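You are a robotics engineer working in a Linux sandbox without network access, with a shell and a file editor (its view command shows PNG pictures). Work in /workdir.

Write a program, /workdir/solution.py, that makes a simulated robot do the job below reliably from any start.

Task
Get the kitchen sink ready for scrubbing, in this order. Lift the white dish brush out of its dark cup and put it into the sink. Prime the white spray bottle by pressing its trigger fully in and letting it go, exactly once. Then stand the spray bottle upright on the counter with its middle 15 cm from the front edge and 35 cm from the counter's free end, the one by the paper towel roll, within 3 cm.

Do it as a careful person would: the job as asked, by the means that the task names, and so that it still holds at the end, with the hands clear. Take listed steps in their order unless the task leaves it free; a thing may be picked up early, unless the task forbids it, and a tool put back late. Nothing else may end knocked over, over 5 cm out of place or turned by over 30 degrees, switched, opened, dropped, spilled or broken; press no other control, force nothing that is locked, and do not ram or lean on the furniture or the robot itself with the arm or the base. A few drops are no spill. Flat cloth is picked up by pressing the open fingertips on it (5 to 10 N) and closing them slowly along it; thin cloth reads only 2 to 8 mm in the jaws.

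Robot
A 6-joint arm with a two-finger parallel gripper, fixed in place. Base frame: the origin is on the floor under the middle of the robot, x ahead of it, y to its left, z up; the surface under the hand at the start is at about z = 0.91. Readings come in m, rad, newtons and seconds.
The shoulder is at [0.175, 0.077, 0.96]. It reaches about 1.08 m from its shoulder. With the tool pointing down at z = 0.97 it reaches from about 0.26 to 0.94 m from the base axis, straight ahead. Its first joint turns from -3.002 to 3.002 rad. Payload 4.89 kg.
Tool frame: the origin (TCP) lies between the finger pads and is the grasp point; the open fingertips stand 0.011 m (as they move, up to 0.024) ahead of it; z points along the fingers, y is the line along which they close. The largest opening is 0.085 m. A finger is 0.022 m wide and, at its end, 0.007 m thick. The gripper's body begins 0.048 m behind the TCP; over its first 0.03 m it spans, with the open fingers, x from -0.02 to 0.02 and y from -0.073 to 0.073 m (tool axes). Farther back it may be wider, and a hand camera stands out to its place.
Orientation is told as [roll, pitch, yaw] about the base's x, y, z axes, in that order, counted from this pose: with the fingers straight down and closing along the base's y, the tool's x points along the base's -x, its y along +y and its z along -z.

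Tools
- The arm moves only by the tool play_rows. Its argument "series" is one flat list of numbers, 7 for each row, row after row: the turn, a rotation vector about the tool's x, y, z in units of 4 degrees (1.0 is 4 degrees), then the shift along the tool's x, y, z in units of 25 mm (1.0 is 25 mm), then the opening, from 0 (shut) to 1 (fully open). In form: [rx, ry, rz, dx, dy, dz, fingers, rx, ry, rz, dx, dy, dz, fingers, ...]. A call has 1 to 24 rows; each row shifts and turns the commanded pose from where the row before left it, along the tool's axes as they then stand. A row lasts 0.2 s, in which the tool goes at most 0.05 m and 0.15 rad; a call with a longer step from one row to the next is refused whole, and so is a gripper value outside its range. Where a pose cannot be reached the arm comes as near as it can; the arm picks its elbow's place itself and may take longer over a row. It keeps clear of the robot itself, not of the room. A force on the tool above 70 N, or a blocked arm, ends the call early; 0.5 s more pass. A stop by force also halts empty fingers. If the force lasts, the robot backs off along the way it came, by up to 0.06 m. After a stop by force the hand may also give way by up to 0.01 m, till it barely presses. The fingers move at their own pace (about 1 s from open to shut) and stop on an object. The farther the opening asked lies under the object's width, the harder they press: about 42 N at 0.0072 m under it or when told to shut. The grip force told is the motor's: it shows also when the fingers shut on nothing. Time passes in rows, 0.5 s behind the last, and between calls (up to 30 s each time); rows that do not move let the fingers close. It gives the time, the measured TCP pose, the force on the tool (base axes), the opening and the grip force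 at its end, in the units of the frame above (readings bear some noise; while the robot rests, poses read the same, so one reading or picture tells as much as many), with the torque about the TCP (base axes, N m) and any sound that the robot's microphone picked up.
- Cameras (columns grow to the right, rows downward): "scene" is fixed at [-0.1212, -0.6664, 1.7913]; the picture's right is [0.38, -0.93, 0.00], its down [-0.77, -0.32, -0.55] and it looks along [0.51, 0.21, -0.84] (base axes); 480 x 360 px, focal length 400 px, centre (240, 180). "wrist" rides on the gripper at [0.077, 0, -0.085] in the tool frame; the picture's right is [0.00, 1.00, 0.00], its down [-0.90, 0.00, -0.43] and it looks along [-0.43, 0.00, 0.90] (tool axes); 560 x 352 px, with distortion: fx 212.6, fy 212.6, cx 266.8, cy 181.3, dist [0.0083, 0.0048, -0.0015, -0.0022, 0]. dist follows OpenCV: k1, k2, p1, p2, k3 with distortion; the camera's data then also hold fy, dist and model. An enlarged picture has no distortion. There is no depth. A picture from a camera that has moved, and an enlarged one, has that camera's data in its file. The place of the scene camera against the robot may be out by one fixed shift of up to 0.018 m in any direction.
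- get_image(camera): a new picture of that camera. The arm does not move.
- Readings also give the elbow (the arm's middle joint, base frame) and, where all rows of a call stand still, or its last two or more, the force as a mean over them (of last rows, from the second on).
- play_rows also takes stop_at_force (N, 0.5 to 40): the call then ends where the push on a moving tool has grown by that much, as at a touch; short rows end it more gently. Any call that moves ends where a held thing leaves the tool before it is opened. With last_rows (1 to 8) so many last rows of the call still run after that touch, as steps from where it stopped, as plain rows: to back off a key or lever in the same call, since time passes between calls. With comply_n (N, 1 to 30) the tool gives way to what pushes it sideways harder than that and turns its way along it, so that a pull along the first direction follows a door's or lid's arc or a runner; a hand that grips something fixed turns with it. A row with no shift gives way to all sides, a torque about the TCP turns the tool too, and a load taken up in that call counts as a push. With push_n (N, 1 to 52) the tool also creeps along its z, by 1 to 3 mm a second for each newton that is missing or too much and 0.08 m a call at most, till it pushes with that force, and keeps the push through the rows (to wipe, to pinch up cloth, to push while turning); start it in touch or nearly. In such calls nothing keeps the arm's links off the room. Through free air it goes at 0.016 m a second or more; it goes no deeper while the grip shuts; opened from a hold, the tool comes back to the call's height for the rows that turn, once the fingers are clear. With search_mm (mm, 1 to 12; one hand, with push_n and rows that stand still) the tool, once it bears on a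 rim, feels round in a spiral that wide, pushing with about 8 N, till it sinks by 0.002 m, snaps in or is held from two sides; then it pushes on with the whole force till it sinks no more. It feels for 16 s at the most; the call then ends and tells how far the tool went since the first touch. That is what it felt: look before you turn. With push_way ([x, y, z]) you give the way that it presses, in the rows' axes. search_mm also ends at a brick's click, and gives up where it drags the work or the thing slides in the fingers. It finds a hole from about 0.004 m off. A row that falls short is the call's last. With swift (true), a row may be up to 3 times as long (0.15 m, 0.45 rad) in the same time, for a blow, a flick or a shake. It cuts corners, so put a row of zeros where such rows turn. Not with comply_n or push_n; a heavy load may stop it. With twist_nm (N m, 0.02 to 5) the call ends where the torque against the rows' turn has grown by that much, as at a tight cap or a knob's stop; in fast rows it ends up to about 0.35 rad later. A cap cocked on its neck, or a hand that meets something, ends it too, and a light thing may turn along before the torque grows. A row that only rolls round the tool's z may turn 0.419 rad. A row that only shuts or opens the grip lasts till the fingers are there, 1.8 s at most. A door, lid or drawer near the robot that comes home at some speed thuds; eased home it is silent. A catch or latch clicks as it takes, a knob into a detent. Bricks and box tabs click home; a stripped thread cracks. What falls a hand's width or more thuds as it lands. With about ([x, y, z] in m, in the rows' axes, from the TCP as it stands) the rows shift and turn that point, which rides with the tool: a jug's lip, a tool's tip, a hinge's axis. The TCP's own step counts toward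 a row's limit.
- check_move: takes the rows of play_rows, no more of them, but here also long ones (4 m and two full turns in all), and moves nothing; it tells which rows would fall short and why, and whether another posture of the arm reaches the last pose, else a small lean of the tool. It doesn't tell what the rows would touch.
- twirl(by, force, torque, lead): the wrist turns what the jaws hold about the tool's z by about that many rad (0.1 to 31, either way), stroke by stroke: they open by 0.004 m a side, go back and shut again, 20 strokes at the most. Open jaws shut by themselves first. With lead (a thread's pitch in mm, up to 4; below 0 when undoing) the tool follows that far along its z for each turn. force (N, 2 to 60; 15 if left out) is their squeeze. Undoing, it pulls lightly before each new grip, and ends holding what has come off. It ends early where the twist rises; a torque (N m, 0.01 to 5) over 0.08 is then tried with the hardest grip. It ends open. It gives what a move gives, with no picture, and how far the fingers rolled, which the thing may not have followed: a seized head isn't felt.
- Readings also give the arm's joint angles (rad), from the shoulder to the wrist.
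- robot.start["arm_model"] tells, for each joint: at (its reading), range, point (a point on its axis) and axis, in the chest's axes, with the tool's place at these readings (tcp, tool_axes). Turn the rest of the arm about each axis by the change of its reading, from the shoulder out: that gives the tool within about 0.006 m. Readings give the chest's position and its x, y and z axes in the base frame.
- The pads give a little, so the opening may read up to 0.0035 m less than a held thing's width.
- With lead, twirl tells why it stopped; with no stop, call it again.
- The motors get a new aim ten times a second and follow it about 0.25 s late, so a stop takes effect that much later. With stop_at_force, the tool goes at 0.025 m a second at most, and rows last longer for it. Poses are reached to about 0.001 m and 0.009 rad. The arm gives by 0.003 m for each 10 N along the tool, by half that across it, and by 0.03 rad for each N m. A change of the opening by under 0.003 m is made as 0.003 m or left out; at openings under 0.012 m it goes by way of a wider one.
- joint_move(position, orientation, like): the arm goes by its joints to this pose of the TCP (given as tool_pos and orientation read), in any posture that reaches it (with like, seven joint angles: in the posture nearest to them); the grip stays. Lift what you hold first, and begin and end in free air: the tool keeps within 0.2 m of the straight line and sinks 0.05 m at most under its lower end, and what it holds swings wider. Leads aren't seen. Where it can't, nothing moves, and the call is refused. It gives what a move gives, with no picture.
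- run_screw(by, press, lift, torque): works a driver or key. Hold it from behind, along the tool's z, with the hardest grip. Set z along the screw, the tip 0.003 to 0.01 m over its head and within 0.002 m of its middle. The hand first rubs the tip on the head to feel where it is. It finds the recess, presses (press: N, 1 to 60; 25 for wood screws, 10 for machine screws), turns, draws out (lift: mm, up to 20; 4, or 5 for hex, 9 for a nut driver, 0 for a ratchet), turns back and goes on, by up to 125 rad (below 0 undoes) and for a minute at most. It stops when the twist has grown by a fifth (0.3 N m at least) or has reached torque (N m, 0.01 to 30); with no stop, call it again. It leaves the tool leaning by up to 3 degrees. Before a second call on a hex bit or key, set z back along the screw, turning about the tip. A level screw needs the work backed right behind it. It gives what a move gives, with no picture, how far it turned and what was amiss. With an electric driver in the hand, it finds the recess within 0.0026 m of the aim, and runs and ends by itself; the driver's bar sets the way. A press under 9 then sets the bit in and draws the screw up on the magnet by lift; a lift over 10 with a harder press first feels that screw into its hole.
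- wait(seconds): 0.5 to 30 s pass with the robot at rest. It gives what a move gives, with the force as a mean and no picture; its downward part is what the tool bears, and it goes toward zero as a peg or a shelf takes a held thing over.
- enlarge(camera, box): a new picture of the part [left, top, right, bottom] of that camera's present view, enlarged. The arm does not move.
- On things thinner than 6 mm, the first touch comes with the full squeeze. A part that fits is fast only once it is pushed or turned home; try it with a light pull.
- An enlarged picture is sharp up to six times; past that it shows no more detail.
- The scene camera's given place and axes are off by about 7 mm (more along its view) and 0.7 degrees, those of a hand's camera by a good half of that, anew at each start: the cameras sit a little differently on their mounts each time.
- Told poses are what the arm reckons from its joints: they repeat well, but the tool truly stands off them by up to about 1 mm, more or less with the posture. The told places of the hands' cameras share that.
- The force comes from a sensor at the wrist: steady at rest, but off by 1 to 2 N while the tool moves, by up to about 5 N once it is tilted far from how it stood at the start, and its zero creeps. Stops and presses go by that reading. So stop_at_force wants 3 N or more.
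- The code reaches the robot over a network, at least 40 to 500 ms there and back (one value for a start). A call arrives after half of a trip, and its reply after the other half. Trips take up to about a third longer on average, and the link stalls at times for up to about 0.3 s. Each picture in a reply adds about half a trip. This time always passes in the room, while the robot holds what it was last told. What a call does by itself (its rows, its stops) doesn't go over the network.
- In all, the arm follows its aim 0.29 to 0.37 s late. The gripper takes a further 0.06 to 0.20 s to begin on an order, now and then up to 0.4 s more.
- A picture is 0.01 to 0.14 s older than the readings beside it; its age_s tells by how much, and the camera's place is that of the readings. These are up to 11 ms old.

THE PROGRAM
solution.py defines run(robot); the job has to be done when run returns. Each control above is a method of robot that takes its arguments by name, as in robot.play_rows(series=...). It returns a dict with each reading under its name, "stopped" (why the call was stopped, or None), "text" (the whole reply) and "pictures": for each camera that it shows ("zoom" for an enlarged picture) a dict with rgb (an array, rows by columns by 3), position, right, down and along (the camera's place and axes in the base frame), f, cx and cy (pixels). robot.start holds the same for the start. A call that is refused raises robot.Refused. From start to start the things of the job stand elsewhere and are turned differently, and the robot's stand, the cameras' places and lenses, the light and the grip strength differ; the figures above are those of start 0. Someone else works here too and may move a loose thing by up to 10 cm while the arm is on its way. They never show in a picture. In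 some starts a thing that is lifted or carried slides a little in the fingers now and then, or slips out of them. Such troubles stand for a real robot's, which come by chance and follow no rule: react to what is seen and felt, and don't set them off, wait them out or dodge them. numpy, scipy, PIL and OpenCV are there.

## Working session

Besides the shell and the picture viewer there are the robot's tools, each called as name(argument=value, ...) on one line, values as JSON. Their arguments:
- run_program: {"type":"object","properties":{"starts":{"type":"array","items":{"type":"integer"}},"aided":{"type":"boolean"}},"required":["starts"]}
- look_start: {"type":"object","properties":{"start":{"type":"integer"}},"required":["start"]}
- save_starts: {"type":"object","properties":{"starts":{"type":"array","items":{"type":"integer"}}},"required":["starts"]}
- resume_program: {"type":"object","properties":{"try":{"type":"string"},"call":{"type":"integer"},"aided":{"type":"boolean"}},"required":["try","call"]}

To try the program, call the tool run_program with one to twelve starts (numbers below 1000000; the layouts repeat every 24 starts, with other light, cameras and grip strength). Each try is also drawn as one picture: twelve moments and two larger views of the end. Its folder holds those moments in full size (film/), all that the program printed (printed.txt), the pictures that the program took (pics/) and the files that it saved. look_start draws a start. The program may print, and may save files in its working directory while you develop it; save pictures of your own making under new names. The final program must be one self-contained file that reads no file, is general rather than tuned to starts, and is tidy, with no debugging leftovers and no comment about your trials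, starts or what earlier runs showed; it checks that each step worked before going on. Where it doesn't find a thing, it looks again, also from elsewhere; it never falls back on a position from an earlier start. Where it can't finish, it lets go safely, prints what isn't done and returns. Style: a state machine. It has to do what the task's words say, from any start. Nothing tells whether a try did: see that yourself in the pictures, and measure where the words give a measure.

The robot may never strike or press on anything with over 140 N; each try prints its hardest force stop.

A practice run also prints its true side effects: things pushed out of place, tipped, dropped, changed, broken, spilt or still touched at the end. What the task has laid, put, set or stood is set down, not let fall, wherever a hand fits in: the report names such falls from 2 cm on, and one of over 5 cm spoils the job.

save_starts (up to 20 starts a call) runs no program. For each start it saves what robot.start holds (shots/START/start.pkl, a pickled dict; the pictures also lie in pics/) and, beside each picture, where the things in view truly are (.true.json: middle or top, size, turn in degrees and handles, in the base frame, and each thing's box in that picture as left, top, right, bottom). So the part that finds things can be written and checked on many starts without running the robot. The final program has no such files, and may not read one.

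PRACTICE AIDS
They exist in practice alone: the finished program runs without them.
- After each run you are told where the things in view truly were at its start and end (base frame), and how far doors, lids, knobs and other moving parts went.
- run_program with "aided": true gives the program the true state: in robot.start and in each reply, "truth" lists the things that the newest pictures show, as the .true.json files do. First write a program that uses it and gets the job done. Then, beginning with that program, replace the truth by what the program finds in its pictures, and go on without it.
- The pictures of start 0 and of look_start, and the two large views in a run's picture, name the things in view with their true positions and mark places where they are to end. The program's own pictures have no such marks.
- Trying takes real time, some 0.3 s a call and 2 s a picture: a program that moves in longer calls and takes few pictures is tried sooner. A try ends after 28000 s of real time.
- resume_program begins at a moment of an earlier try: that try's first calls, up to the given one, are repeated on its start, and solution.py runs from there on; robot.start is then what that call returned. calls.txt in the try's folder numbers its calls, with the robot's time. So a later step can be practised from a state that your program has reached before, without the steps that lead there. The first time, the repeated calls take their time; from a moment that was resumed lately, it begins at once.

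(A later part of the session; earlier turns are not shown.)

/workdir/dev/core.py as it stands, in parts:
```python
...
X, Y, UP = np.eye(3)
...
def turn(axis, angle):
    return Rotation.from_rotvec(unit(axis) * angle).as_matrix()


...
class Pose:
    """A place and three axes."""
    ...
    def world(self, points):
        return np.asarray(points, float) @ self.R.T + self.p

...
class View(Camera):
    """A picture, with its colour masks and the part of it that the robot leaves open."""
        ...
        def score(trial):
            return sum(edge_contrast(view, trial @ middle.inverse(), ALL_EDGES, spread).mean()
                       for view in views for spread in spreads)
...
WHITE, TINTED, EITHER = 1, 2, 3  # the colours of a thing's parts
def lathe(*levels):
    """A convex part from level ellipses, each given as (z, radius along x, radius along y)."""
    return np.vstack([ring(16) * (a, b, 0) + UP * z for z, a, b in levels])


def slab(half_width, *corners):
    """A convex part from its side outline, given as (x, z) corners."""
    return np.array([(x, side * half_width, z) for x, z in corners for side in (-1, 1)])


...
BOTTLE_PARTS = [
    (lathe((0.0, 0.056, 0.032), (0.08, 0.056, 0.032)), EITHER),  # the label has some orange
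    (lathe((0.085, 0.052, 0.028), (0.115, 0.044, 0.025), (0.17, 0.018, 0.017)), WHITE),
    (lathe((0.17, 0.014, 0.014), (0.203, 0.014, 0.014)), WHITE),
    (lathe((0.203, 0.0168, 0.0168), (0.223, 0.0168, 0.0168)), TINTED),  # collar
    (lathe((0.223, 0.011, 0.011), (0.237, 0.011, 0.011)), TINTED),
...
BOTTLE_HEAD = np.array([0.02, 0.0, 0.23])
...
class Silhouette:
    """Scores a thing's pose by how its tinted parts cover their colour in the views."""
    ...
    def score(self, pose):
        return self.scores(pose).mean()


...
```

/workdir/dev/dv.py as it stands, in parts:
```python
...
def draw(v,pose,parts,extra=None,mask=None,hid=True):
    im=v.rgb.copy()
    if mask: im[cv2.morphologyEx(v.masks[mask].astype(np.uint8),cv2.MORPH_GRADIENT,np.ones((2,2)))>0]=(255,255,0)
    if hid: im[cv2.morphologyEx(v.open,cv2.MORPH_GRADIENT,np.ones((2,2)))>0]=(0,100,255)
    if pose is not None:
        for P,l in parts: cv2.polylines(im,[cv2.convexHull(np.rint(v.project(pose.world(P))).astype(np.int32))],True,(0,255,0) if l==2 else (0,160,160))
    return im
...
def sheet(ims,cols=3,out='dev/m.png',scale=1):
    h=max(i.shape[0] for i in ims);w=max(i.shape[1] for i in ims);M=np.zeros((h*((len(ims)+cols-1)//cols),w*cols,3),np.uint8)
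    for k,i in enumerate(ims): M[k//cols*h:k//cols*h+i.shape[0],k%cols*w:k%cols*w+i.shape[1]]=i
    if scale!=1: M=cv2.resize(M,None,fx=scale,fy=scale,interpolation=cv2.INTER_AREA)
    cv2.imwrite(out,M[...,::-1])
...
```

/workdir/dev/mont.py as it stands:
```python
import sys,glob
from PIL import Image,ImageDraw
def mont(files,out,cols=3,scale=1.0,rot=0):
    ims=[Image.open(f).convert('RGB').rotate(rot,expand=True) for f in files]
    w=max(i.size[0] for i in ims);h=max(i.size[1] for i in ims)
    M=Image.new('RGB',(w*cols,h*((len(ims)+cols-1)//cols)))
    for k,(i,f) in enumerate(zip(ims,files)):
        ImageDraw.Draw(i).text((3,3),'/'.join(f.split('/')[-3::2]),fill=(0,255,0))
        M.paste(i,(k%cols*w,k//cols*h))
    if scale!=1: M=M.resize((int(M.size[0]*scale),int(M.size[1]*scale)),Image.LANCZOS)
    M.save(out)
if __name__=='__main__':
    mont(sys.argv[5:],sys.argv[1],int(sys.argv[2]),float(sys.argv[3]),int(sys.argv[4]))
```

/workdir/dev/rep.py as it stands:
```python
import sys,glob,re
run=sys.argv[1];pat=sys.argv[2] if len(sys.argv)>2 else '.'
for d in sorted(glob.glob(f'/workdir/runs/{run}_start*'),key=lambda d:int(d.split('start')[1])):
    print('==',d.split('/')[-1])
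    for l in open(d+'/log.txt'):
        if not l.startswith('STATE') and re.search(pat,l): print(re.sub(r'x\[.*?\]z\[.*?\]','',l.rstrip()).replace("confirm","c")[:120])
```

run_program(starts=[4,5,6,7,10,11,12,14], aided=true)

```text
start 4: the program ran to its end; ended at 171 s after 91 calls; force stops 0; side effects: none; picture: runs/022_start4/film.png
truly, at the start (base frame, m): dish brush middle [0.394, -0.613, 1.044], turned -146.0 degrees; kitchen sink middle [0.131, -0.831, 0.826], turned -45.0 degrees; spray bottle trigger middle [0.433, -0.401, 1.135], turned to -0.0 degrees (shut 0.0, open 20.0); spray bottle middle [0.459, -0.375, 1.045], turned 45.0 degrees; kitchen counter top [0.396, -0.382, 0.91], turned -45.0 degrees; oregano jar middle [0.637, -0.584, 1.25], turned -166.0 degrees; paper towel roll middle [0.629, -0.457, 1.058], turned -45.0 degrees; turmeric jar middle [0.591, -0.63, 1.25], turned -156.0 degrees; cumin jar middle [0.684, -0.537, 1.25], turned -133.0 degrees; cinnamon jar middle [0.544, -0.677, 1.25], turned -145.0 degrees; paprika jar middle [0.731, -0.49, 1.25], turned -97.0 degrees; dish soap bottle middle [0.543, -0.572, 1.035], turned -75.0 degrees; thyme jar middle [0.497, -0.724, 1.25], turned -103.0 degrees; chili jar middle [0.451, -0.77, 1.25], turned -148.0 degrees; paper towel stand middle [0.627, -0.456, 1.075], turned 155.0 degrees; brush cup middle [0.434, -0.635, 0.96], turned -45.0 degrees
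truly, at the end (base frame, m): dish brush middle [0.159, -0.856, 0.771], turned -180.0 degrees; kitchen sink middle [0.131, -0.831, 0.826], turned -45.0 degrees; spray bottle trigger middle [0.271, -0.507, 1.135], turned to -0.0 degrees (shut 0.0, open 20.0); spray bottle middle [0.296, -0.481, 1.045], turned 47.0 degrees; kitchen counter top [0.396, -0.382, 0.91], turned -45.0 degrees; cinnamon jar middle [0.544, -0.677, 1.25], turned -145.0 degrees
truly, parts that move: spray bottle trigger turns from 0 (shut) to 20 (open) degrees: -0 at the start, -0 to 20 on the way, -0 at the end; faucet spout turns from -35 (shut) to 35 (open) degrees: 0 at the start, 0 to 0 on the way, 0 at the end; faucet lever turns from 0 (shut) to 30 (open) degrees: -0 at the start, -0 to -0 on the way, -0 at the end
While priming the spray bottle: the trigger didn't go in

start 5: the program ran to its end; ended at 143 s after 72 calls; force stops 0; side effects: none; picture: runs/022_start5/film.png
truly, at the start (base frame, m): dish brush middle [0.712, -0.155, 1.044], turned -101.0 degrees; kitchen sink middle [0.68, -0.495, 0.826], turned 0.0 degrees; spray bottle trigger middle [0.584, 0.008, 1.135], turned to -0.0 degrees (shut 0.0, open 20.0); spray bottle middle [0.584, 0.044, 1.045], turned 90.0 degrees; kitchen counter top [0.55, 0.01, 0.91], turned 0.0 degrees; thyme jar middle [0.863, -0.16, 1.25], turned -58.0 degrees; cinnamon jar middle [0.863, -0.094, 1.25], turned -100.0 degrees; chili jar middle [0.863, -0.226, 1.25], turned -103.0 degrees; turmeric jar middle [0.863, -0.028, 1.25], turned -111.0 degrees; ginger jar middle [0.863, -0.292, 1.25], turned -123.0 degrees; brush cup middle [0.756, -0.143, 0.96], turned 0.0 degrees; dish soap bottle middle [0.789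, -0.02, 1.035], turned -30.0 degrees
truly, at the end (base frame, m): dish brush middle [0.718, -0.498, 0.771], turned -138.0 degrees; kitchen sink middle [0.68, -0.495, 0.826], turned 0.0 degrees; spray bottle trigger middle [0.548, -0.161, 1.135], turned to -0.0 degrees (shut 0.0, open 20.0); spray bottle middle [0.551, -0.124, 1.045], turned 85.0 degrees; kitchen counter top [0.55, 0.01, 0.91], turned 0.0 degrees; cinnamon jar middle [0.863, -0.094, 1.25], turned -100.0 degrees
truly, parts that move: spray bottle trigger turns from 0 (shut) to 20 (open) degrees: -0 at the start, -0 to 20 on the way, -0 at the end; faucet spout turns from -35 (shut) to 35 (open) degrees: 0 at the start, 0 to 0 on the way, 0 at the end; faucet lever turns from 0 (shut) to 30 (open) degrees: -0 at the start, -0 to -0 on the way, -0 at the end; top counter drawer slides from 0 (shut) to 359 (open) mm: 0 at the start, 0 to 0 on the way, 0 at the end; left sink door turns from 0 (shut) to 90 (open) degrees: 0 at the start, 0 to 0 on the way, 0 at the end

start 6: the program ran to its end; ended at 312 s after 153 calls; force stops 0; side effects: none; picture: runs/022_start6/film.png
truly, at the start (base frame, m): dish brush middle [0.429, -0.577, 1.044], turned -146.0 degrees; kitchen sink middle [0.166, -0.795, 0.826], turned -45.0 degrees; spray bottle trigger middle [0.408, -0.347, 1.135], turned to -0.0 degrees (shut 0.0, open 20.0); spray bottle middle [0.434, -0.321, 1.045], turned 45.0 degrees; paper towel roll middle [0.665, -0.422, 1.058], turned -45.0 degrees; paprika jar middle [0.766, -0.455, 1.25], turned -97.0 degrees; cumin jar middle [0.719, -0.502, 1.25], turned -133.0 degrees; paper towel stand middle [0.662, -0.421, 1.075], turned 155.0 degrees; oregano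 jar middle [0.673, -0.548, 1.25], turned -166.0 degrees; dish soap bottle middle [0.579, -0.537, 1.035], turned -75.0 degrees; turmeric jar middle [0.626, -0.595, 1.25], turned -156.0 degrees; cinnamon jar middle [0.579, -0.642, 1.25], turned -145.0 degrees
truly, at the end (base frame, m): dish brush middle [0.194, -0.827, 0.771], turned -180.0 degrees; kitchen sink middle [0.166, -0.795, 0.826], turned -45.0 degrees; spray bottle trigger middle [0.32, -0.472, 1.135], turned to -0.0 degrees (shut 0.0, open 20.0); spray bottle middle [0.338, -0.44, 1.045], turned 61.0 degrees; kitchen counter top [0.431, -0.346, 0.91], turned -45.0 degrees; cinnamon jar middle [0.579, -0.642, 1.25], turned -145.0 degrees; turmeric jar middle [0.626, -0.595, 1.25], turned -156.0 degrees
truly, parts that move: spray bottle trigger turns from 0 (shut) to 20 (open) degrees: -0 at the start, -0 to 20 on the way, -0 at the end; faucet spout turns from -35 (shut) to 35 (open) degrees: 0 at the start, 0 to 0 on the way, 0 at the end; faucet lever turns from 0 (shut) to 30 (open) degrees: -0 at the start, -0 to -0 on the way, -0 at the end; top counter drawer slides from 0 (shut) to 359 (open) mm: 0 at the start, 0 to 0 on the way, 0 at the end; left sink door turns from 0 (shut) to 90 (open) degrees: 0 at the start, 0 to 0 on the way, 0 at the end
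While priming the spray bottle: the trigger didn't go in
While priming the spray bottle: the trigger didn't go in
While standing the spray bottle in its place: stopped in row 3: the force on the tool changed by as much as was asked; the commanded pose now lies on the row's line, as far along as the tool got
While standing the spray bottle in its place: stopped in row 9: the force on the tool changed by as much as was asked; the commanded pose now lies on the row's line, as far along as the tool got

start 7: the program ran to its end; ended at 132 s after 73 calls; force stops 0; side effects: none; picture: runs/022_start7/film.png
truly, at the start (base frame, m): dish brush middle [0.43, -0.577, 1.044], turned -146.0 degrees; kitchen sink middle [0.166, -0.795, 0.826], turned -45.0 degrees; spray bottle trigger middle [0.411, -0.344, 1.135], turned to -0.0 degrees (shut 0.0, open 20.0); spray bottle middle [0.438, -0.319, 1.045], turned 45.0 degrees; kitchen counter top [0.431, -0.346, 0.91], turned -45.0 degrees; paper towel roll middle [0.665, -0.422, 1.058], turned -45.0 degrees; dish soap bottle middle [0.579, -0.536, 1.035], turned -75.0 degrees; oregano jar middle [0.673, -0.548, 1.25], turned -166.0 degrees; cumin jar middle [0.72, -0.501, 1.25], turned -133.0 degrees; turmeric jar middle [0.626, -0.595, 1.25], turned -156.0 degrees; paprika jar middle [0.766, -0.455, 1.25], turned -97.0 degrees; paper towel stand middle [0.662, -0.421, 1.075], turned 155.0 degrees; cinnamon jar middle [0.58, -0.641, 1.25], turned -145.0 degrees; thyme jar middle [0.533, -0.688, 1.25], turned -103.0 degrees; brush cup middle [0.469, -0.6, 0.96], turned -45.0 degrees; chili jar middle [0.486, -0.735, 1.25], turned -148.0 degrees
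truly, at the end (base frame, m): dish brush middle [0.192, -0.815, 0.771], turned 178.0 degrees; kitchen sink middle [0.166, -0.795, 0.826], turned -45.0 degrees; spray bottle trigger middle [0.308, -0.463, 1.135], turned to -0.0 degrees (shut 0.0, open 20.0); spray bottle middle [0.335, -0.438, 1.045], turned 43.0 degrees; kitchen counter top [0.431, -0.346, 0.91], turned -45.0 degrees
truly, parts that move: spray bottle trigger turns from 0 (shut) to 20 (open) degrees: -0 at the start, -0 to 20 on the way, -0 at the end; faucet spout turns from -35 (shut) to 35 (open) degrees: 0 at the start, 0 to 0 on the way, 0 at the end; faucet lever turns from 0 (shut) to 30 (open) degrees: -0 at the start, -0 to -0 on the way, -0 at the end; top counter drawer slides from 0 (shut) to 359 (open) mm: 0 at the start, 0 to 0 on the way, 0 at the end; left sink door turns from 0 (shut) to 90 (open) degrees: 0 at the start, 0 to 0 on the way, 0 at the end

start 10: the program ran to its end; ended at 179 s after 96 calls; force stops 0; side effects: none; picture: runs/022_start10/film.png
truly, at the start (base frame, m): dish brush middle [0.394, -0.613, 1.044], turned -146.0 degrees; kitchen sink middle [0.131, -0.831, 0.826], turned -45.0 degrees; spray bottle trigger middle [0.364, -0.333, 1.135], turned to -0.0 degrees (shut 0.0, open 20.0); spray bottle middle [0.39, -0.307, 1.045], turned 45.0 degrees; kitchen counter top [0.396, -0.382, 0.91], turned -45.0 degrees; mug middle [-0.178, -1.036, 1.04], turned 125.0 degrees; drinking glass middle [-0.279, -1.057, 1.048], turned -45.0 degrees; faucet spout middle [0.215, -0.911, 1.049], turned to 0.0 degrees (shut -35.0, open 35.0); garlic jar middle [0.217, -1.004, 1.249], turned -109.0 degrees; mixing tub middle [-0.064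, -1.191, 1.075], turned -45.0 degrees; garlic jar lid middle [0.217, -1.004, 1.291], turned -109.0 degrees; cloves jar middle [0.264, -0.957, 1.25], turned -106.0 degrees
truly, at the end (base frame, m): dish brush middle [0.163, -0.858, 0.771], turned 179.0 degrees; kitchen sink middle [0.131, -0.831, 0.826], turned -45.0 degrees; spray bottle trigger middle [0.274, -0.503, 1.135], turned to -0.0 degrees (shut 0.0, open 20.0); spray bottle middle [0.299, -0.477, 1.045], turned 46.0 degrees; kitchen counter top [0.396, -0.382, 0.91], turned -45.0 degrees; cinnamon jar middle [0.544, -0.677, 1.25], turned -145.0 degrees; turmeric jar middle [0.591, -0.63, 1.25], turned -156.0 degrees
truly, parts that move: spray bottle trigger turns from 0 (shut) to 20 (open) degrees: -0 at the start, -0 to 20 on the way, -0 at the end; faucet spout turns from -35 (shut) to 35 (open) degrees: 0 at the start, 0 to 0 on the way, 0 at the end; faucet lever turns from 0 (shut) to 30 (open) degrees: -0 at the start, -0 to -0 on the way, -0 at the end
While standing the spray bottle in its place: stopped in row 15: the force on the tool changed by as much as was asked; the commanded pose now lies on the row's line, as far along as the tool got

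start 11: the program ran to its end; ended at 216 s after 126 calls; force stops 0; side effects: none; picture: runs/022_start11/film.png
truly, at the start (base frame, m): dish brush middle [0.359, -0.648, 1.044], turned -146.0 degrees; kitchen sink middle [0.096, -0.866, 0.826], turned -45.0 degrees; spray bottle trigger middle [0.39, -0.433, 1.135], turned to -0.0 degrees (shut 0.0, open 20.0); spray bottle middle [0.416, -0.407, 1.045], turned 45.0 degrees; kitchen counter top [0.361, -0.417, 0.91], turned -45.0 degrees; paper towel roll middle [0.594, -0.493, 1.058], turned -45.0 degrees; turmeric jar middle [0.556, -0.665, 1.25], turned -156.0 degrees; dish soap bottle middle [0.508, -0.607, 1.035], turned -75.0 degrees; oregano jar middle [0.602, -0.619, 1.25], turned -166.0 degrees; cinnamon jar middle [0.509, -0.712, 1.25], turned -145.0 degrees; cumin jar middle [0.649, -0.572, 1.25], turned -133.0 degrees; thyme jar middle [0.462, -0.759, 1.25], turned -103.0 degrees; brush cup middle [0.399, -0.671, 0.96], turned -45.0 degrees; paprika jar middle [0.696, -0.525, 1.25], turned -97.0 degrees; chili jar middle [0.416, -0.805, 1.25], turned -148.0 degrees; paper towel stand middle [0.591, -0.491, 1.075], turned 155.0 degrees
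truly, at the end (base frame, m): dish brush middle [0.053, -0.814, 0.771], turned 121.0 degrees; kitchen sink middle [0.096, -0.866, 0.826], turned -45.0 degrees; spray bottle trigger middle [0.238, -0.54, 1.135], turned to -0.0 degrees (shut 0.0, open 20.0); spray bottle middle [0.263, -0.513, 1.045], turned 46.0 degrees; kitchen counter top [0.361, -0.417, 0.91], turned -45.0 degrees; cinnamon jar middle [0.509, -0.712, 1.25], turned -145.0 degrees; turmeric jar middle [0.556, -0.665, 1.25], turned -156.0 degrees; thyme jar middle [0.462, -0.759, 1.25], turned -103.0 degrees; oregano jar middle [0.602, -0.619, 1.25], turned -166.0 degrees; paper towel roll middle [0.594, -0.493, 1.058], turned -45.0 degrees; dish soap bottle middle [0.508, -0.607, 1.035], turned -75.0 degrees; chili jar middle [0.416, -0.805, 1.25], turned -148.0 degrees
truly, parts that move: spray bottle trigger turns from 0 (shut) to 20 (open) degrees: -0 at the start, -0 to 20 on the way, -0 at the end; faucet spout turns from -35 (shut) to 35 (open) degrees: 0 at the start, 0 to 0 on the way, 0 at the end; faucet lever turns from 0 (shut) to 30 (open) degrees: -0 at the start, -0 to -0 on the way, -0 at the end
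While priming the spray bottle: the trigger didn't go in
While priming the spray bottle: the trigger didn't go in
While priming the spray bottle: the trigger didn't go in

start 12: the program ran to its end; ended at 137 s after 72 calls; force stops 0; side effects: none; picture: runs/022_start12/film.png
truly, at the start (base frame, m): dish brush middle [0.359, -0.648, 1.044], turned -146.0 degrees; kitchen sink middle [0.096, -0.866, 0.826], turned -45.0 degrees; spray bottle trigger middle [0.402, -0.447, 1.135], turned to -0.0 degrees (shut 0.0, open 20.0); spray bottle middle [0.428, -0.421, 1.045], turned 45.0 degrees; kitchen counter top [0.361, -0.417, 0.91], turned -45.0 degrees; thyme jar middle [0.462, -0.759, 1.25], turned -103.0 degrees; cinnamon jar middle [0.509, -0.712, 1.25], turned -145.0 degrees; dish soap bottle middle [0.508, -0.607, 1.035], turned -75.0 degrees; brush cup middle [0.399, -0.671, 0.96], turned -45.0 degrees; chili jar middle [0.416, -0.805, 1.25], turned -148.0 degrees; turmeric jar middle [0.556, -0.665, 1.25], turned -156.0 degrees; paper towel roll middle [0.594, -0.493, 1.058], turned -45.0 degrees
truly, at the end (base frame, m): dish brush middle [0.055, -0.811, 0.771], turned 121.0 degrees; kitchen sink middle [0.096, -0.866, 0.826], turned -45.0 degrees; spray bottle trigger middle [0.235, -0.534, 1.135], turned to -0.0 degrees (shut 0.0, open 20.0); spray bottle middle [0.263, -0.51, 1.045], turned 41.0 degrees; kitchen counter top [0.361, -0.417, 0.91], turned -45.0 degrees
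truly, parts that move: spray bottle trigger turns from 0 (shut) to 20 (open) degrees: -0 at the start, -0 to 20 on the way, -0 at the end; faucet spout turns from -35 (shut) to 35 (open) degrees: 0 at the start, 0 to 0 on the way, 0 at the end; faucet lever turns from 0 (shut) to 30 (open) degrees: -0 at the start, -0 to -0 on the way, -0 at the end; top counter drawer slides from 0 (shut) to 359 (open) mm: 0 at the start, 0 to 0 on the way, 0 at the end; left sink door turns from 0 (shut) to 90 (open) degrees: 0 at the start, 0 to 0 on the way, 0 at the end

start 14: the program ran to its end; ended at 255 s after 144 calls; force stops 0; side effects: none; picture: runs/022_start14/film.png
truly, at the start (base frame, m): dish brush middle [0.359, -0.648, 1.044], turned -146.0 degrees; kitchen sink middle [0.096, -0.866, 0.826], turned -45.0 degrees; spray bottle trigger middle [0.366, -0.402, 1.135], turned to -0.0 degrees (shut 0.0, open 20.0); spray bottle middle [0.392, -0.376, 1.045], turned 45.0 degrees; kitchen counter top [0.361, -0.417, 0.91], turned -45.0 degrees; paper towel roll middle [0.594, -0.493, 1.058], turned -45.0 degrees; paprika jar middle [0.696, -0.525, 1.25], turned -97.0 degrees; cumin jar middle [0.649, -0.572, 1.25], turned -133.0 degrees; paper towel stand middle [0.591, -0.491, 1.075], turned 155.0 degrees; oregano jar middle [0.602, -0.619, 1.25], turned -166.0 degrees; dish soap bottle middle [0.508, -0.607, 1.035], turned -75.0 degrees; turmeric jar middle [0.556, -0.665, 1.25], turned -156.0 degrees
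truly, at the end (base frame, m): dish brush middle [0.054, -0.805, 0.771], turned 121.0 degrees; kitchen sink middle [0.096, -0.866, 0.826], turned -45.0 degrees; spray bottle trigger middle [0.25, -0.545, 1.135], turned to -0.0 degrees (shut 0.0, open 20.0); spray bottle middle [0.265, -0.512, 1.045], turned 66.0 degrees; kitchen counter top [0.361, -0.417, 0.91], turned -45.0 degrees; turmeric jar middle [0.556, -0.665, 1.25], turned -156.0 degrees; cinnamon jar middle [0.509, -0.712, 1.25], turned -145.0 degrees; paper towel roll middle [0.594, -0.493, 1.058], turned -45.0 degrees; dish soap bottle middle [0.508, -0.607, 1.035], turned -75.0 degrees; oregano jar middle [0.602, -0.619, 1.25], turned -166.0 degrees; thyme jar middle [0.462, -0.759, 1.25], turned -103.0 degrees
truly, parts that move: spray bottle trigger turns from 0 (shut) to 20 (open) degrees: -0 at the start, -0 to 20 on the way, -0 at the end; faucet spout turns from -35 (shut) to 35 (open) degrees: 0 at the start, 0 to 0 on the way, 0 at the end; faucet lever turns from 0 (shut) to 30 (open) degrees: -0 at the start, -0 to -0 on the way, -0 at the end; top counter drawer slides from 0 (shut) to 359 (open) mm: 0 at the start, 0 to 0 on the way, 0 at the end
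While priming the spray bottle: the trigger didn't go in
While priming the spray bottle: the trigger didn't go in
While priming the spray bottle: the trigger didn't go in
While priming the spray bottle: the trigger didn't go in
```

```bash
cd /workdir; python3 dev/rep.py 022 'pressed|TROUBLE|touched|goal err' | cut -c1-70; python3 dev/rep.py 022 'bottle|grasp|pressed' | sed -n '/start14/,$p' | head -40
```

```text
== 022_start4
kitchen {'front': 0.74, 'end': 0.17, 'rim': 1.04} goal err [-2.1 -6.8 
touched 0.015 [-0.9, -1.7, 1.0] 0.032
pressed 0.042 [-2.3, -3.8, 0.7]
TROUBLE the trigger didn't go in
pressed 0.047 [-2.1, -3.4, 1.2]
touched -0.000 [0.4, -0.5, -6.1] 0.024
== 022_start5
kitchen {'front': 0.74, 'end': 0.28, 'rim': 1.28} goal err [ 2.9 -4.1 
touched 0.013 [-0.5, -2.8, 0.0] 0.032
pressed 0.048 [-0.1, -2.4, -1.0]
touched 0.000 [0.4, 0.4, -5.2] 0.024
== 022_start6
kitchen {'front': 0.74, 'end': 0.2, 'rim': 1.01} goal err [-0.6 -0.5  
touched 0.010 [0.0, 1.1, 2.2] 0.032
pressed 0.042 [0.4, 2.4, 0.3]
TROUBLE the trigger didn't go in
pressed 0.042 [0.6, 3.1, 0.9]
TROUBLE the trigger didn't go in
pressed 0.048 [0.1, 3.4, 2.0]
TROUBLE stopped in row 3: the force on the tool changed by as much as 
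TROUBLE stopped in row 9: the force on the tool changed by as much as 
touched -0.000 [-0.5, 0.1, -5.0] 0.024
== 022_start7
kitchen {'front': 0.74, 'end': 0.2, 'rim': 1.01} goal err [-3.9 -0.   
touched 0.014 [-0.5, 0.4, 2.1] 0.032
pressed 0.047 [-2.3, 1.0, 4.0]
touched -0.000 [0.2, 0.1, -4.7] 0.024
== 022_start10
kitchen {'front': 0.74, 'end': 0.19, 'rim': 1.01} goal err [-1.  -2.6 
touched 0.020 [-0.2, -1.5, -0.7] 0.032
pressed 0.048 [0.7, -1.8, 1.3]
TROUBLE stopped in row 15: the force on the tool changed by as much as
touched -0.001 [0.0, -0.9, -5.0] 0.024
== 022_start11
kitchen {'front': 0.74, 'end': 0.2, 'rim': 1.4} goal err [ 0.3 -3.9  0
touched 0.010 [-2.0, 1.1, -0.4] 0.032
pressed 0.042 [-1.8, -0.4, -1.8]
TROUBLE the trigger didn't go in
pressed 0.042 [-1.8, 0.0, -0.6]
TROUBLE the trigger didn't go in
pressed 0.042 [-0.6, -0.3, -0.4]
TROUBLE the trigger didn't go in
pressed 0.048 [-1.7, 0.1, -1.0]
touched 0.000 [-0.2, 0.8, -5.9] 0.024
== 022_start12
kitchen {'front': 0.74, 'end': 0.18, 'rim': 1.42} goal err [-3.3 -1.2 
touched 0.006 [2.4, 0.1, 2.8] 0.032
pressed 0.049 [-0.1, -0.7, 2.9]
touched -0.001 [-1.4, -1.4, -7.8] 0.024
== 022_start14
kitchen {'front': 0.74, 'end': 0.2, 'rim': 1.39} goal err [-0.1 -3.2  
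touched 0.010 [1.1, 0.3, 1.1] 0.032
pressed 0.042 [-3.8, -1.9, -2.4]
TROUBLE the trigger didn't go in
pressed 0.042 [-3.5, -2.1, -3.4]
TROUBLE the trigger didn't go in
pressed 0.042 [-2.3, -1.6, -0.9]
TROUBLE the trigger didn't go in
pressed 0.032 [-4.3, -2.6, 1.3]
TROUBLE the trigger didn't go in
pressed 0.046 [-0.6, 0.5, 2.4]
touched -0.000 [0.6, -0.2, -6.0] 0.024
== 022_start14
grasp [0.267,-0.405,0.227] 6
bottle [0.143, -0.166] yaw 1 e[-1, 0, 3] 0.745
grasp [0.14,-0.181,0.197] 0.035
c bottle [0.145, -0.168] yaw -7 e[0, 2, 0] 0.720
  joint bottle [0.144, -0.167] yaw -1 e[-1, 1, 3] 0.741
c bottle [0.141, -0.166] yaw -6 e[-1, -2, 0] 0.662
  joint bottle [0.143, -0.166] yaw -1 e[-1, 0, 3] 0.738
pressed 0.042 [-3.8, -1.9, -2.4]
bottle [0.13, -0.167] yaw -1 e[-1, 1, 2] 0.713
grasp [0.127,-0.182,0.197] 0.035
c bottle [0.132, -0.168] yaw -10 e[0, 2, 0] 0.710
  joint bottle [0.131, -0.167] yaw -2 e[-1, 1, 2] 0.718
c bottle [0.126, -0.166] yaw -4 e[-2, -3, 0] 0.658
  joint bottle [0.131, -0.167] yaw -2 e[-1, 1, 4] 0.719
pressed 0.042 [-3.5, -2.1, -3.4]
bottle [0.116, -0.17] yaw -3 e[-1, 1, 2] 0.738
grasp [0.113,-0.185,0.197] 0.035
c bottle [0.119, -0.171] yaw -10 e[-1, 3, 0] 0.703
  joint bottle [0.116, -0.169] yaw -3 e[-1, 1, 2] 0.734
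c bottle [0.116, -0.169] yaw -12 e[-1, 0, 0] 0.675
  joint bottle [0.116, -0.17] yaw -4 e[-1, 1, 3] 0.729
pressed 0.042 [-2.3, -1.6, -0.9]
bottle [0.105, -0.17] yaw -2 e[-1, 1, 3] 0.728
grasp [0.102,-0.185,0.196] 0.035
c bottle [0.109, -0.171] yaw -7 e[0, 5, 0] 0.724
  joint bottle [0.106, -0.17] yaw -3 e[-1, 2, 2] 0.727
c bottle [0.104, -0.17] yaw -18 e[-1, -1, 0] 0.659
  joint bottle [0.106, -0.17] yaw -4 e[-1, 2, 4] 0.715
pressed 0.032 [-4.3, -2.6, 1.3]
bottle [0.112, -0.184] yaw 17 e[0, 1, 2] 0.736
grasp [0.114,-0.199,0.193] 0.035
c bottle [0.122, -0.181] yaw 15 e[0, 12, 0] 0.766
  joint bottle [0.112, -0.183] yaw 16 e[-1, 1, 2] 0.756
c bottle [0.114, -0.183] yaw 3 e[-1, 2, 0] 0.675
  joint bottle [0.112, -0.183] yaw 15 e[-1, 1, 3] 0.745
pressed 0.046 [-0.6, 0.5, 2.4]
c bottle [0.13, -0.185] yaw 14 e[0, 15, 0] 0.800
grasp [0.112,-0.183,0.254] 0.035
c bottle [0.115, -0.185] yaw 22 e[-3, 2, 0] 0.787
```

```bash
cd /workdir && grep -n "" runs/022_start14/reads.txt | sed -n 18,28p | cut -c1-200; sed -n 36,56p runs/022_start14/calls.txt | tr '\n' ';'; ls runs/022_start14/ | tr '\n' ' '; python3 dev/mont.py dev/m.png 2 1 0 runs/022_start14/ov09.jpg runs/022_start14/ov10.jpg runs/022_start14/ov21.jpg runs/022_start14/ov22.jpg
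```

```text
18:66.1 [ 0.196 -0.659  0.17 ] 0.0852 [1.  0.6 0.5] None [] {'dish b': [0.207, -0.712, -0.139], 'spray ': [0.143, -0.169, 0.135], 'dish s': [0.388, -0.251, 0.125], 'brush ': [0.356, -0.373, 0.05]}
19:68.1 [ 0.184 -0.669  0.17 ] 0.0852 [0.6 0.2 0.4] None [] {'dish b': [0.207, -0.712, -0.139], 'spray ': [0.143, -0.169, 0.135], 'dish s': [0.388, -0.251, 0.125], 'brush ': [0.356, -0.373, 0.05]}
20:74.0 [ 0.121 -0.319  0.35 ] 0.0852 [ 1.5  0.7 -2.4] None [] {'dish b': [0.207, -0.712, -0.139], 'spray ': [0.143, -0.169, 0.135], 'dish s': [0.388, -0.251, 0.125], 'brush ': [0.356, -0.373, 0.05]}
21:77.3 [ 0.019 -0.165  0.339] 0.0852 [-2.5 -0.6  0. ] None [] {'dish b': [0.207, -0.712, -0.139], 'spray ': [0.143, -0.169, 0.135], 'dish s': [0.388, -0.251, 0.125], 'brush ': [0.356, -0.373, 0.05]}
22:79.7 [ 0.067 -0.182  0.232] 0.0852 [-3.4 -1.6 -0.3] None [] {'dish b': [0.207, -0.712, -0.139], 'spray ': [0.143, -0.169, 0.135], 'dish s': [0.388, -0.251, 0.125], 'brush ': [0.356, -0.373, 0.05]}
23:84.3 [ 0.141 -0.182  0.198] 0.0852 [-4.  -1.6 -0.6] None [] {'dish b': [0.207, -0.712, -0.139], 'spray ': [0.143, -0.169, 0.135], 'dish s': [0.388, -0.251, 0.125], 'brush ': [0.356, -0.373, 0.05]}
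24:85.6 [ 0.141 -0.181  0.197] 0.0852 [-3.9 -2.1 -0.6] None [] {'dish b': [0.207, -0.712, -0.139], 'spray ': [0.143, -0.169, 0.135], 'dish s': [0.388, -0.251, 0.125], 'brush ': [0.356, -0.373, 0.05]}
25:90.7 [ 0.14  -0.175  0.197] 0.0424 [-3.8 -1.9 -2.4] None ['heard: click'] {'dish b': [0.207, -0.712, -0.139], 'spray ': [0.145, -0.176, 0.138], 'dish s': [0.388, -0.251, 0.125], 'brush ': [0.356, -
26:94.2 [ 0.14  -0.181  0.197] 0.0852 [-3.5 -1.9 -0.3] None [] {'dish b': [0.207, -0.712, -0.139], 'spray ': [0.129, -0.17, 0.135], 'dish s': [0.388, -0.251, 0.125], 'brush ': [0.356, -0.373, 0.05]}
27:97.0 [ 0.069 -0.179  0.232] 0.0852 [-3.2 -1.7 -0.3] None [] {'dish b': [0.207, -0.712, -0.139], 'spray ': [0.129, -0.17, 0.135], 'dish s': [0.388, -0.251, 0.125], 'brush ': [0.356, -0.373, 0.05]}
28:103.4 [ 0.138 -0.287  0.36 ] 0.0852 [ 2.7  0.4 -2. ] None [] {'dish b': [0.207, -0.712, -0.139], 'spray ': [0.129, -0.17, 0.135], 'dish s': [0.388, -0.251, 0.125], 'brush ': [0.356, -0.373, 0.05]}
36 71.0 s check_move;37 74.0 s play_rows;38 74.1 s enlarge;39 74.4 s check_move;40 77.3 s play_rows;41 77.3 s enlarge;42 77.8 s check_move;43 79.7 s play_rows;44 79.8 s enlarge;45 84.3 s play_rows;46 84.3 s enlarge;47 85.6 s play_rows;48 90.7 s play_rows;49 94.2 s play_rows;50 94.3 s check_move;51 97.0 s play_rows;52 97.0 s get_image;53 97.2 s get_image;54 98.9 s check_move;55 103.4 s play_rows;56 103.5 s enlarge;calls.txt film film.png log.txt ov01.jpg ov02.jpg ov03.jpg ov04.jpg ov05.jpg ov06.jpg ov07.jpg ov08.jpg ov09.jpg ov10.jpg ov11.jpg ov12.jpg ov13.jpg ov14.jpg ov15.jpg ov16.jpg ov17.jpg ov18.jpg ov19.jpg ov20.jpg ov21.jpg ov22.jpg ov23.jpg ov24.jpg ov25.jpg ov26.jpg ov27.jpg ov28.jpg ov29.jpg ov30.jpg ov31.jpg pics printed.txt reads.txt solution.py v01.pkl v02.pkl v03.pkl v04.pkl v05.pkl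 v06.pkl v07.pkl v08.pkl v09.pkl v10.pkl v11.pkl v12.pkl v13.pkl v14.pkl v15.pkl v16.pkl v17.pkl v18.pkl v19.pkl v20.pkl v21.pkl v22.pkl v23.pkl v24.pkl v25.pkl v26.pkl v27.pkl v28.pkl v29.pkl v30.pkl v31.pkl 
```

View /workdir/dev/m.png

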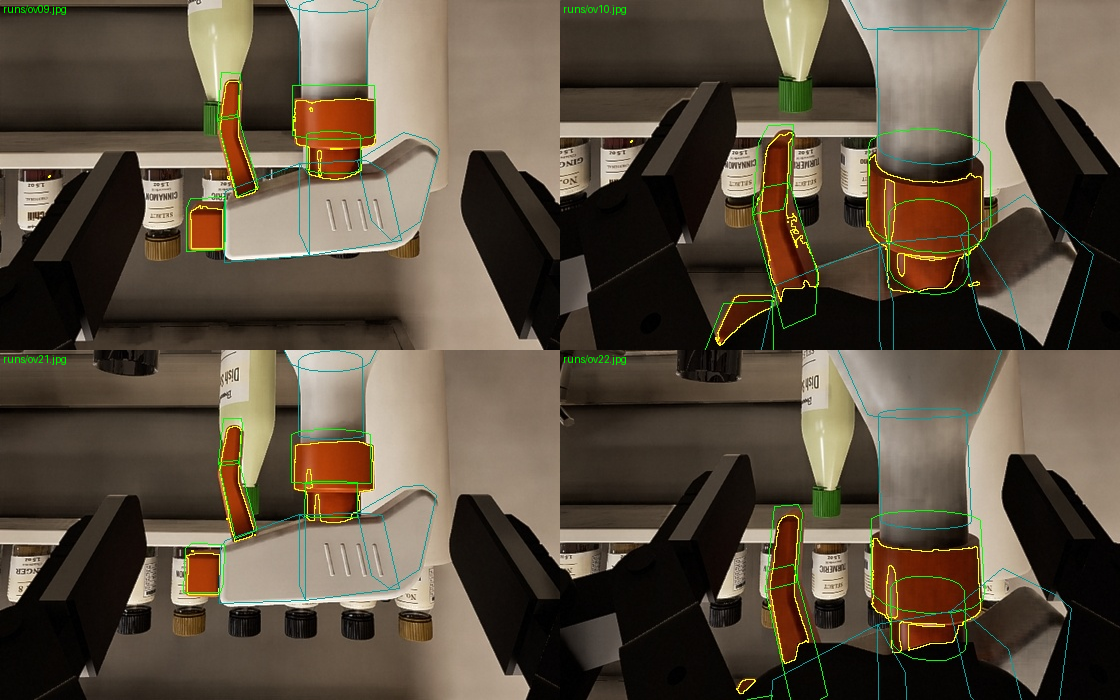

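```bash
cd /workdir && for s in 4 5 6 7 10 11 12 14; do echo == $s; grep -B1 -A1 -E "\] 0\.0(4[0-9]|3[1-9])[0-9]* \[.*" runs/022_start$s/reads.txt | awk -F'[][]' '{split($2,p," "); if (p[3]>0.18 && p[3]<0.2 && p[2]>-0.3) print}' | sed -E "s/\{.*'spray ': (\[[^]]*\]).*/\1/" | cut -c1-130 | head -9; done; grep -h heard runs/022_start*/reads.txt | grep -o "heard[^']*" | sort | uniq -c
```

```text
== 4
92.9 [ 0.187 -0.183  0.197] 0.0852 [-2.7 -3.4  0.7] None [] [0.189, -0.171, 0.135]
96.8 [ 0.188 -0.176  0.197] 0.042 [-2.3 -3.8  0.7] None ['heard: click'] [0.194, -0.176, 0.138]
99.7 [ 0.187 -0.183  0.198] 0.0852 [-2.5 -3.7  0.7] None [] [0.183, -0.177, 0.135]
119.7 [ 0.181 -0.189  0.197] 0.0852 [-1.6 -3.5  1.4] None [] [0.183, -0.177, 0.135]
123.8 [ 0.18  -0.182  0.197] 0.0472 [-2.1 -3.4  1.2] None ['heard: click'] [0.185, -0.177, 0.135]
126.8 [ 0.181 -0.19   0.198] 0.0852 [-2.4 -3.6  0.4] None [] [0.182, -0.178, 0.135]
== 5
89.9 [ 0.184 -0.198  0.197] 0.0848 [-0.9 -4.2 -0.7] None [] [0.184, -0.186, 0.135]
94.1 [ 0.185 -0.191  0.197] 0.048 [-0.1 -2.4 -1. ] None ['heard: click'] [0.186, -0.186, 0.135]
97.1 [ 0.184 -0.199  0.198] 0.0848 [-0.4 -3.9 -0.8] None [] [0.184, -0.184, 0.135]
== 6
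103.3 [ 0.132 -0.213  0.198] 0.0851 [0.4 2.1 2.1] None [] [0.134, -0.2, 0.135]
109.3 [ 0.132 -0.207  0.196] 0.0421 [0.4 2.4 0.3] None ['heard: click'] [0.138, -0.208, 0.138]
112.5 [ 0.132 -0.212  0.198] 0.0851 [0.8 2.8 1.6] None [] [0.132, -0.229, 0.137]
138.9 [ 0.135 -0.235  0.198] 0.0851 [-0.4  2.5  2.1] None [] [0.135, -0.222, 0.135]
144.0 [ 0.134 -0.229  0.197] 0.0416 [0.6 3.1 0.9] None ['heard: click'] [0.139, -0.231, 0.139]
147.7 [ 0.135 -0.234  0.199] 0.0849 [0.7 3.6 1. ] None [] [0.132, -0.251, 0.137]
173.5 [ 0.13  -0.259  0.196] 0.0849 [-0.3  1.3  1.8] None [] [0.128, -0.248, 0.135]
177.8 [ 0.128 -0.252  0.196] 0.0476 [0.1 3.4 2. ] None ['heard: click'] [0.13, -0.247, 0.135]
180.4 [ 0.13  -0.259  0.195] 0.0851 [-0.2  1.8  2. ] None [] [0.128, -0.248, 0.135]
== 7
84.3 [ 0.135 -0.208  0.197] 0.0852 [-2.8 -0.2  3.9] None [] [0.138, -0.197, 0.135]
88.1 [ 0.135 -0.202  0.197] 0.0472 [-2.3  1.   4. ] None ['heard: click'] [0.139, -0.197, 0.135]
91.1 [ 0.135 -0.208  0.197] 0.0852 [-2.4  0.   4.1] None [] [0.137, -0.193, 0.135]
== 10
92.3 [ 0.091 -0.184  0.196] 0.0851 [-0.1 -3.7  1.5] None [] [0.093, -0.171, 0.135]
96.6 [ 0.091 -0.177  0.196] 0.0483 [ 0.7 -1.8  1.3] None ['heard: click'] [0.095, -0.173, 0.135]
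99.6 [ 0.09  -0.185  0.196] 0.0851 [ 0.1 -3.4  0.9] None [] [0.093, -0.173, 0.135]
== 11
80.9 [ 0.179 -0.186  0.198] 0.0851 [-1.4 -0.7 -1. ] None [] [0.182, -0.174, 0.135]
86.1 [ 0.18  -0.181  0.197] 0.0422 [-1.8 -0.4 -1.8] None ['heard: click'] [0.185, -0.181, 0.138]
89.8 [ 0.18  -0.186  0.198] 0.0851 [-1.8 -0.6 -0.4] None [] [0.171, -0.175, 0.135]
110.1 [ 0.168 -0.187  0.196] 0.0851 [-1.4 -0.2 -1.3] None [] [0.171, -0.175, 0.135]
114.9 [ 0.169 -0.181  0.196] 0.0419 [-1.8  0.  -0.6] None ['heard: click'] [0.175, -0.181, 0.137]
118.2 [ 0.168 -0.187  0.197] 0.0851 [-1.9 -0.5 -0.9] None [] [0.164, -0.182, 0.135]
137.9 [ 0.161 -0.194  0.197] 0.0851 [-1.8 -0.9 -0.3] None [] [0.164, -0.182, 0.135]
143.1 [ 0.161 -0.187  0.196] 0.0422 [-0.6 -0.3 -0.4] None ['heard: click'] [0.168, -0.187, 0.137]
146.9 [ 0.162 -0.195  0.198] 0.0851 [-1.1 -0.8 -0.6] None [] [0.152, -0.188, 0.135]
== 12
85.8 [ 0.197 -0.187  0.198] 0.0848 [ 0.3 -2.1  0.2] None [] [0.2, -0.176, 0.135]
89.8 [ 0.197 -0.182  0.198] 0.0488 [-0.1 -0.7  2.9] None ['heard: click'] [0.202, -0.176, 0.135]
92.1 [ 0.197 -0.187  0.197] 0.0852 [ 0.4 -2.1  0.1] None [] [0.199, -0.171, 0.135]
== 14
85.6 [ 0.141 -0.181  0.197] 0.0852 [-3.9 -2.1 -0.6] None [] [0.143, -0.169, 0.135]
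90.7 [ 0.14  -0.175  0.197] 0.0424 [-3.8 -1.9 -2.4] None ['heard: click'] [0.145, -0.176, 0.138]
94.2 [ 0.14  -0.181  0.197] 0.0852 [-3.5 -1.9 -0.3] None [] [0.129, -0.17, 0.135]
115.2 [ 0.128 -0.182  0.197] 0.0852 [-2.9 -1.3 -0.2] None [] [0.129, -0.17, 0.135]
121.1 [ 0.128 -0.176  0.197] 0.0424 [-3.5 -2.1 -3.4] None ['heard: click'] [0.132, -0.177, 0.138]
124.2 [ 0.127 -0.181  0.198] 0.0852 [-3.2 -1.8 -0.4] None [] [0.115, -0.173, 0.135]
146.7 [ 0.112 -0.184  0.197] 0.0852 [-3.9 -1.6  0.1] None [] [0.115, -0.173, 0.135]
152.1 [ 0.112 -0.179  0.196] 0.0424 [-2.3 -1.6 -0.9] None ['heard: click'] [0.117, -0.179, 0.137]
155.6 [ 0.112 -0.183  0.198] 0.0852 [-3.9 -2.5 -0.2] None [] [0.104, -0.173, 0.135]
     18 heard: click
```

```bash
cd /workdir && cat > dev/refit.py <<'E'
from dv import *
import glob
D=[]
for f in sorted(glob.glob('runs/022_start*/v*.pkl')):
    tag,raw,T,pose=pickle.load(open(f,'rb'))
    if 'bottle' not in tag: continue
    t=T['spray bottle']
    if abs(t['centre'][2]-1.045)>0.0005: continue
    R=turn(UP,np.radians(t['yaw']-180));B=Pose(np.array(t['centre'])-R@[0.002,0,0.135],R)
    v=View(*raw);v.rgb=raw[0]['rgb'];D.append((f,v,B))
D=D[::2];print(len(D),T['spray bottle'],T['spray bottle trigger'])
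names='cz0 cz1 cr sr nx0 nx1 nz0 nz1 nw t0x t0z t1x t1z t2x t2z t3x t3z t4x t4z t5x tw hw hz0 hz1 hz2 neck'.split()
x0=np.array([.206,.224,.0168,.011,.044,.058,.250,.265,.008,.031,.242,.039,.245,.0465,.218,.039,.217,.045,.200,.039,.008,.013,.236,.237,.248,.014])
def parts(x):
    p=dict(zip(names,x));globals().update(p)
    return [BOTTLE_PARTS[0],BOTTLE_PARTS[1],(lathe((0.17,neck,neck),(cz0,neck,neck)),WHITE),
    (lathe((cz0,cr,cr),(cz1,cr,cr)),TINTED),(lathe((cz1,sr,sr),(hz1,sr,sr)),TINTED),
    (slab(hw,(-0.02,0.263),(-0.032,0.256),(-0.04,0.228),(-0.035,0.224),(-0.014,hz0)),WHITE),
    (slab(hw,(-0.024,0.263),(0.012,0.267),(0.012,hz1),(-0.018,hz0)),WHITE),
    (slab(hw,(0.012,0.267),(nx0,0.268),(nx0,hz2),(0.012,hz1)),WHITE),
    (slab(nw,(nx0,nz0),(nx0,nz1),(nx1,nz1),(nx1,nz0)),TINTED),
    (slab(tw,(t0x,t0z),(t1x,t1z),(t2x,t2z),(t3x,t3z)),TINTED),
    (slab(tw,(t3x,t3z),(t2x,t2z),(t4x,t4z),(t5x,t4z)),TINTED)]
S=[Silhouette([v],BOTTLE_PARTS,'orange',B.world(BOTTLE_HEAD),0.075) for f,v,B in D]
def sc(x):
    P=parts(x);pts=np.vstack([p for p,_ in P]);mid=np.array([p.mean(0) for p,_ in P]);out=[]
    for s,(f,v,B) in zip(S,D):
        s.points,s.middles=pts,mid;out.append(s.score(B))
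    return np.mean(out)
print('old',np.mean([s.score(B) for s,(f,v,B) in zip(S,D)]))
x=x0.copy();best=sc(x);print(best)
for step in(.002,.001,.001,.0005,.0005):
    for i in range(len(x)):
        for d in(step,-step):
            while True:
                y=x.copy();y[i]+=d;s=sc(y)
                if s>best+2e-4 and abs(y[i]-x0[i])<0.006: x,best=y,s
                else: break
    print(step,best)
print({n:round(float(a),4) for n,a in zip(names,x)})
pickle.dump(parts(x),open('dev/parts.pkl','wb'))
sheet([draw(v,B,parts(x),mask='orange',hid=False) for f,v,B in D[:12]],3,scale=0.8)
E
time python3 dev/refit.py
```

```text
62 {'name': 'spray bottle', 'centre': [0.335, -0.438, 1.045], 'size': [0.111, 0.058, 0.27], 'yaw': 43.0, 'tilt': 0, 'foot_top_z': [0.91, 1.18]} {'name': 'spray bottle trigger', 'centre': [0.308, -0.463, 1.135], 'handles': [[0.303, -0.468, 1.13]], 'moves': 'turns', 'axis': [0.68, -0.73, 0.0], 'pivot': [0.311, -0.46, 1.158], 'now': -0.0, 'shut_open': [0.0, 20.0]}
old 0.6619921601534798
0.7029372177376911
0.002 0.7922072249894995
0.001 0.8286079823838167
0.001 0.8362066550436208
0.0005 0.8394371243543496
0.0005 0.8402261575700675
{'cz0': 0.208, 'cz1': 0.2255, 'cr': 0.0158, 'sr': 0.01, 'nx0': 0.043, 'nx1': 0.055, 'nz0': 0.2515, 'nz1': 0.2645, 'nw': 0.0075, 't0x': 0.033, 't0z': 0.244, 't1x': 0.039, 't1z': 0.245, 't2x': 0.045, 't2z': 0.2195, 't3x': 0.041, 't3z': 0.222, 't4x': 0.0395, 't4z': 0.201, 't5x': 0.042, 'tw': 0.0065, 'hw': 0.012, 'hz0': 0.235, 'hz1': 0.238, 'hz2': 0.249, 'neck': 0.013}
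real	0m8.111s
user	0m7.729s
sys	0m0.454s
```

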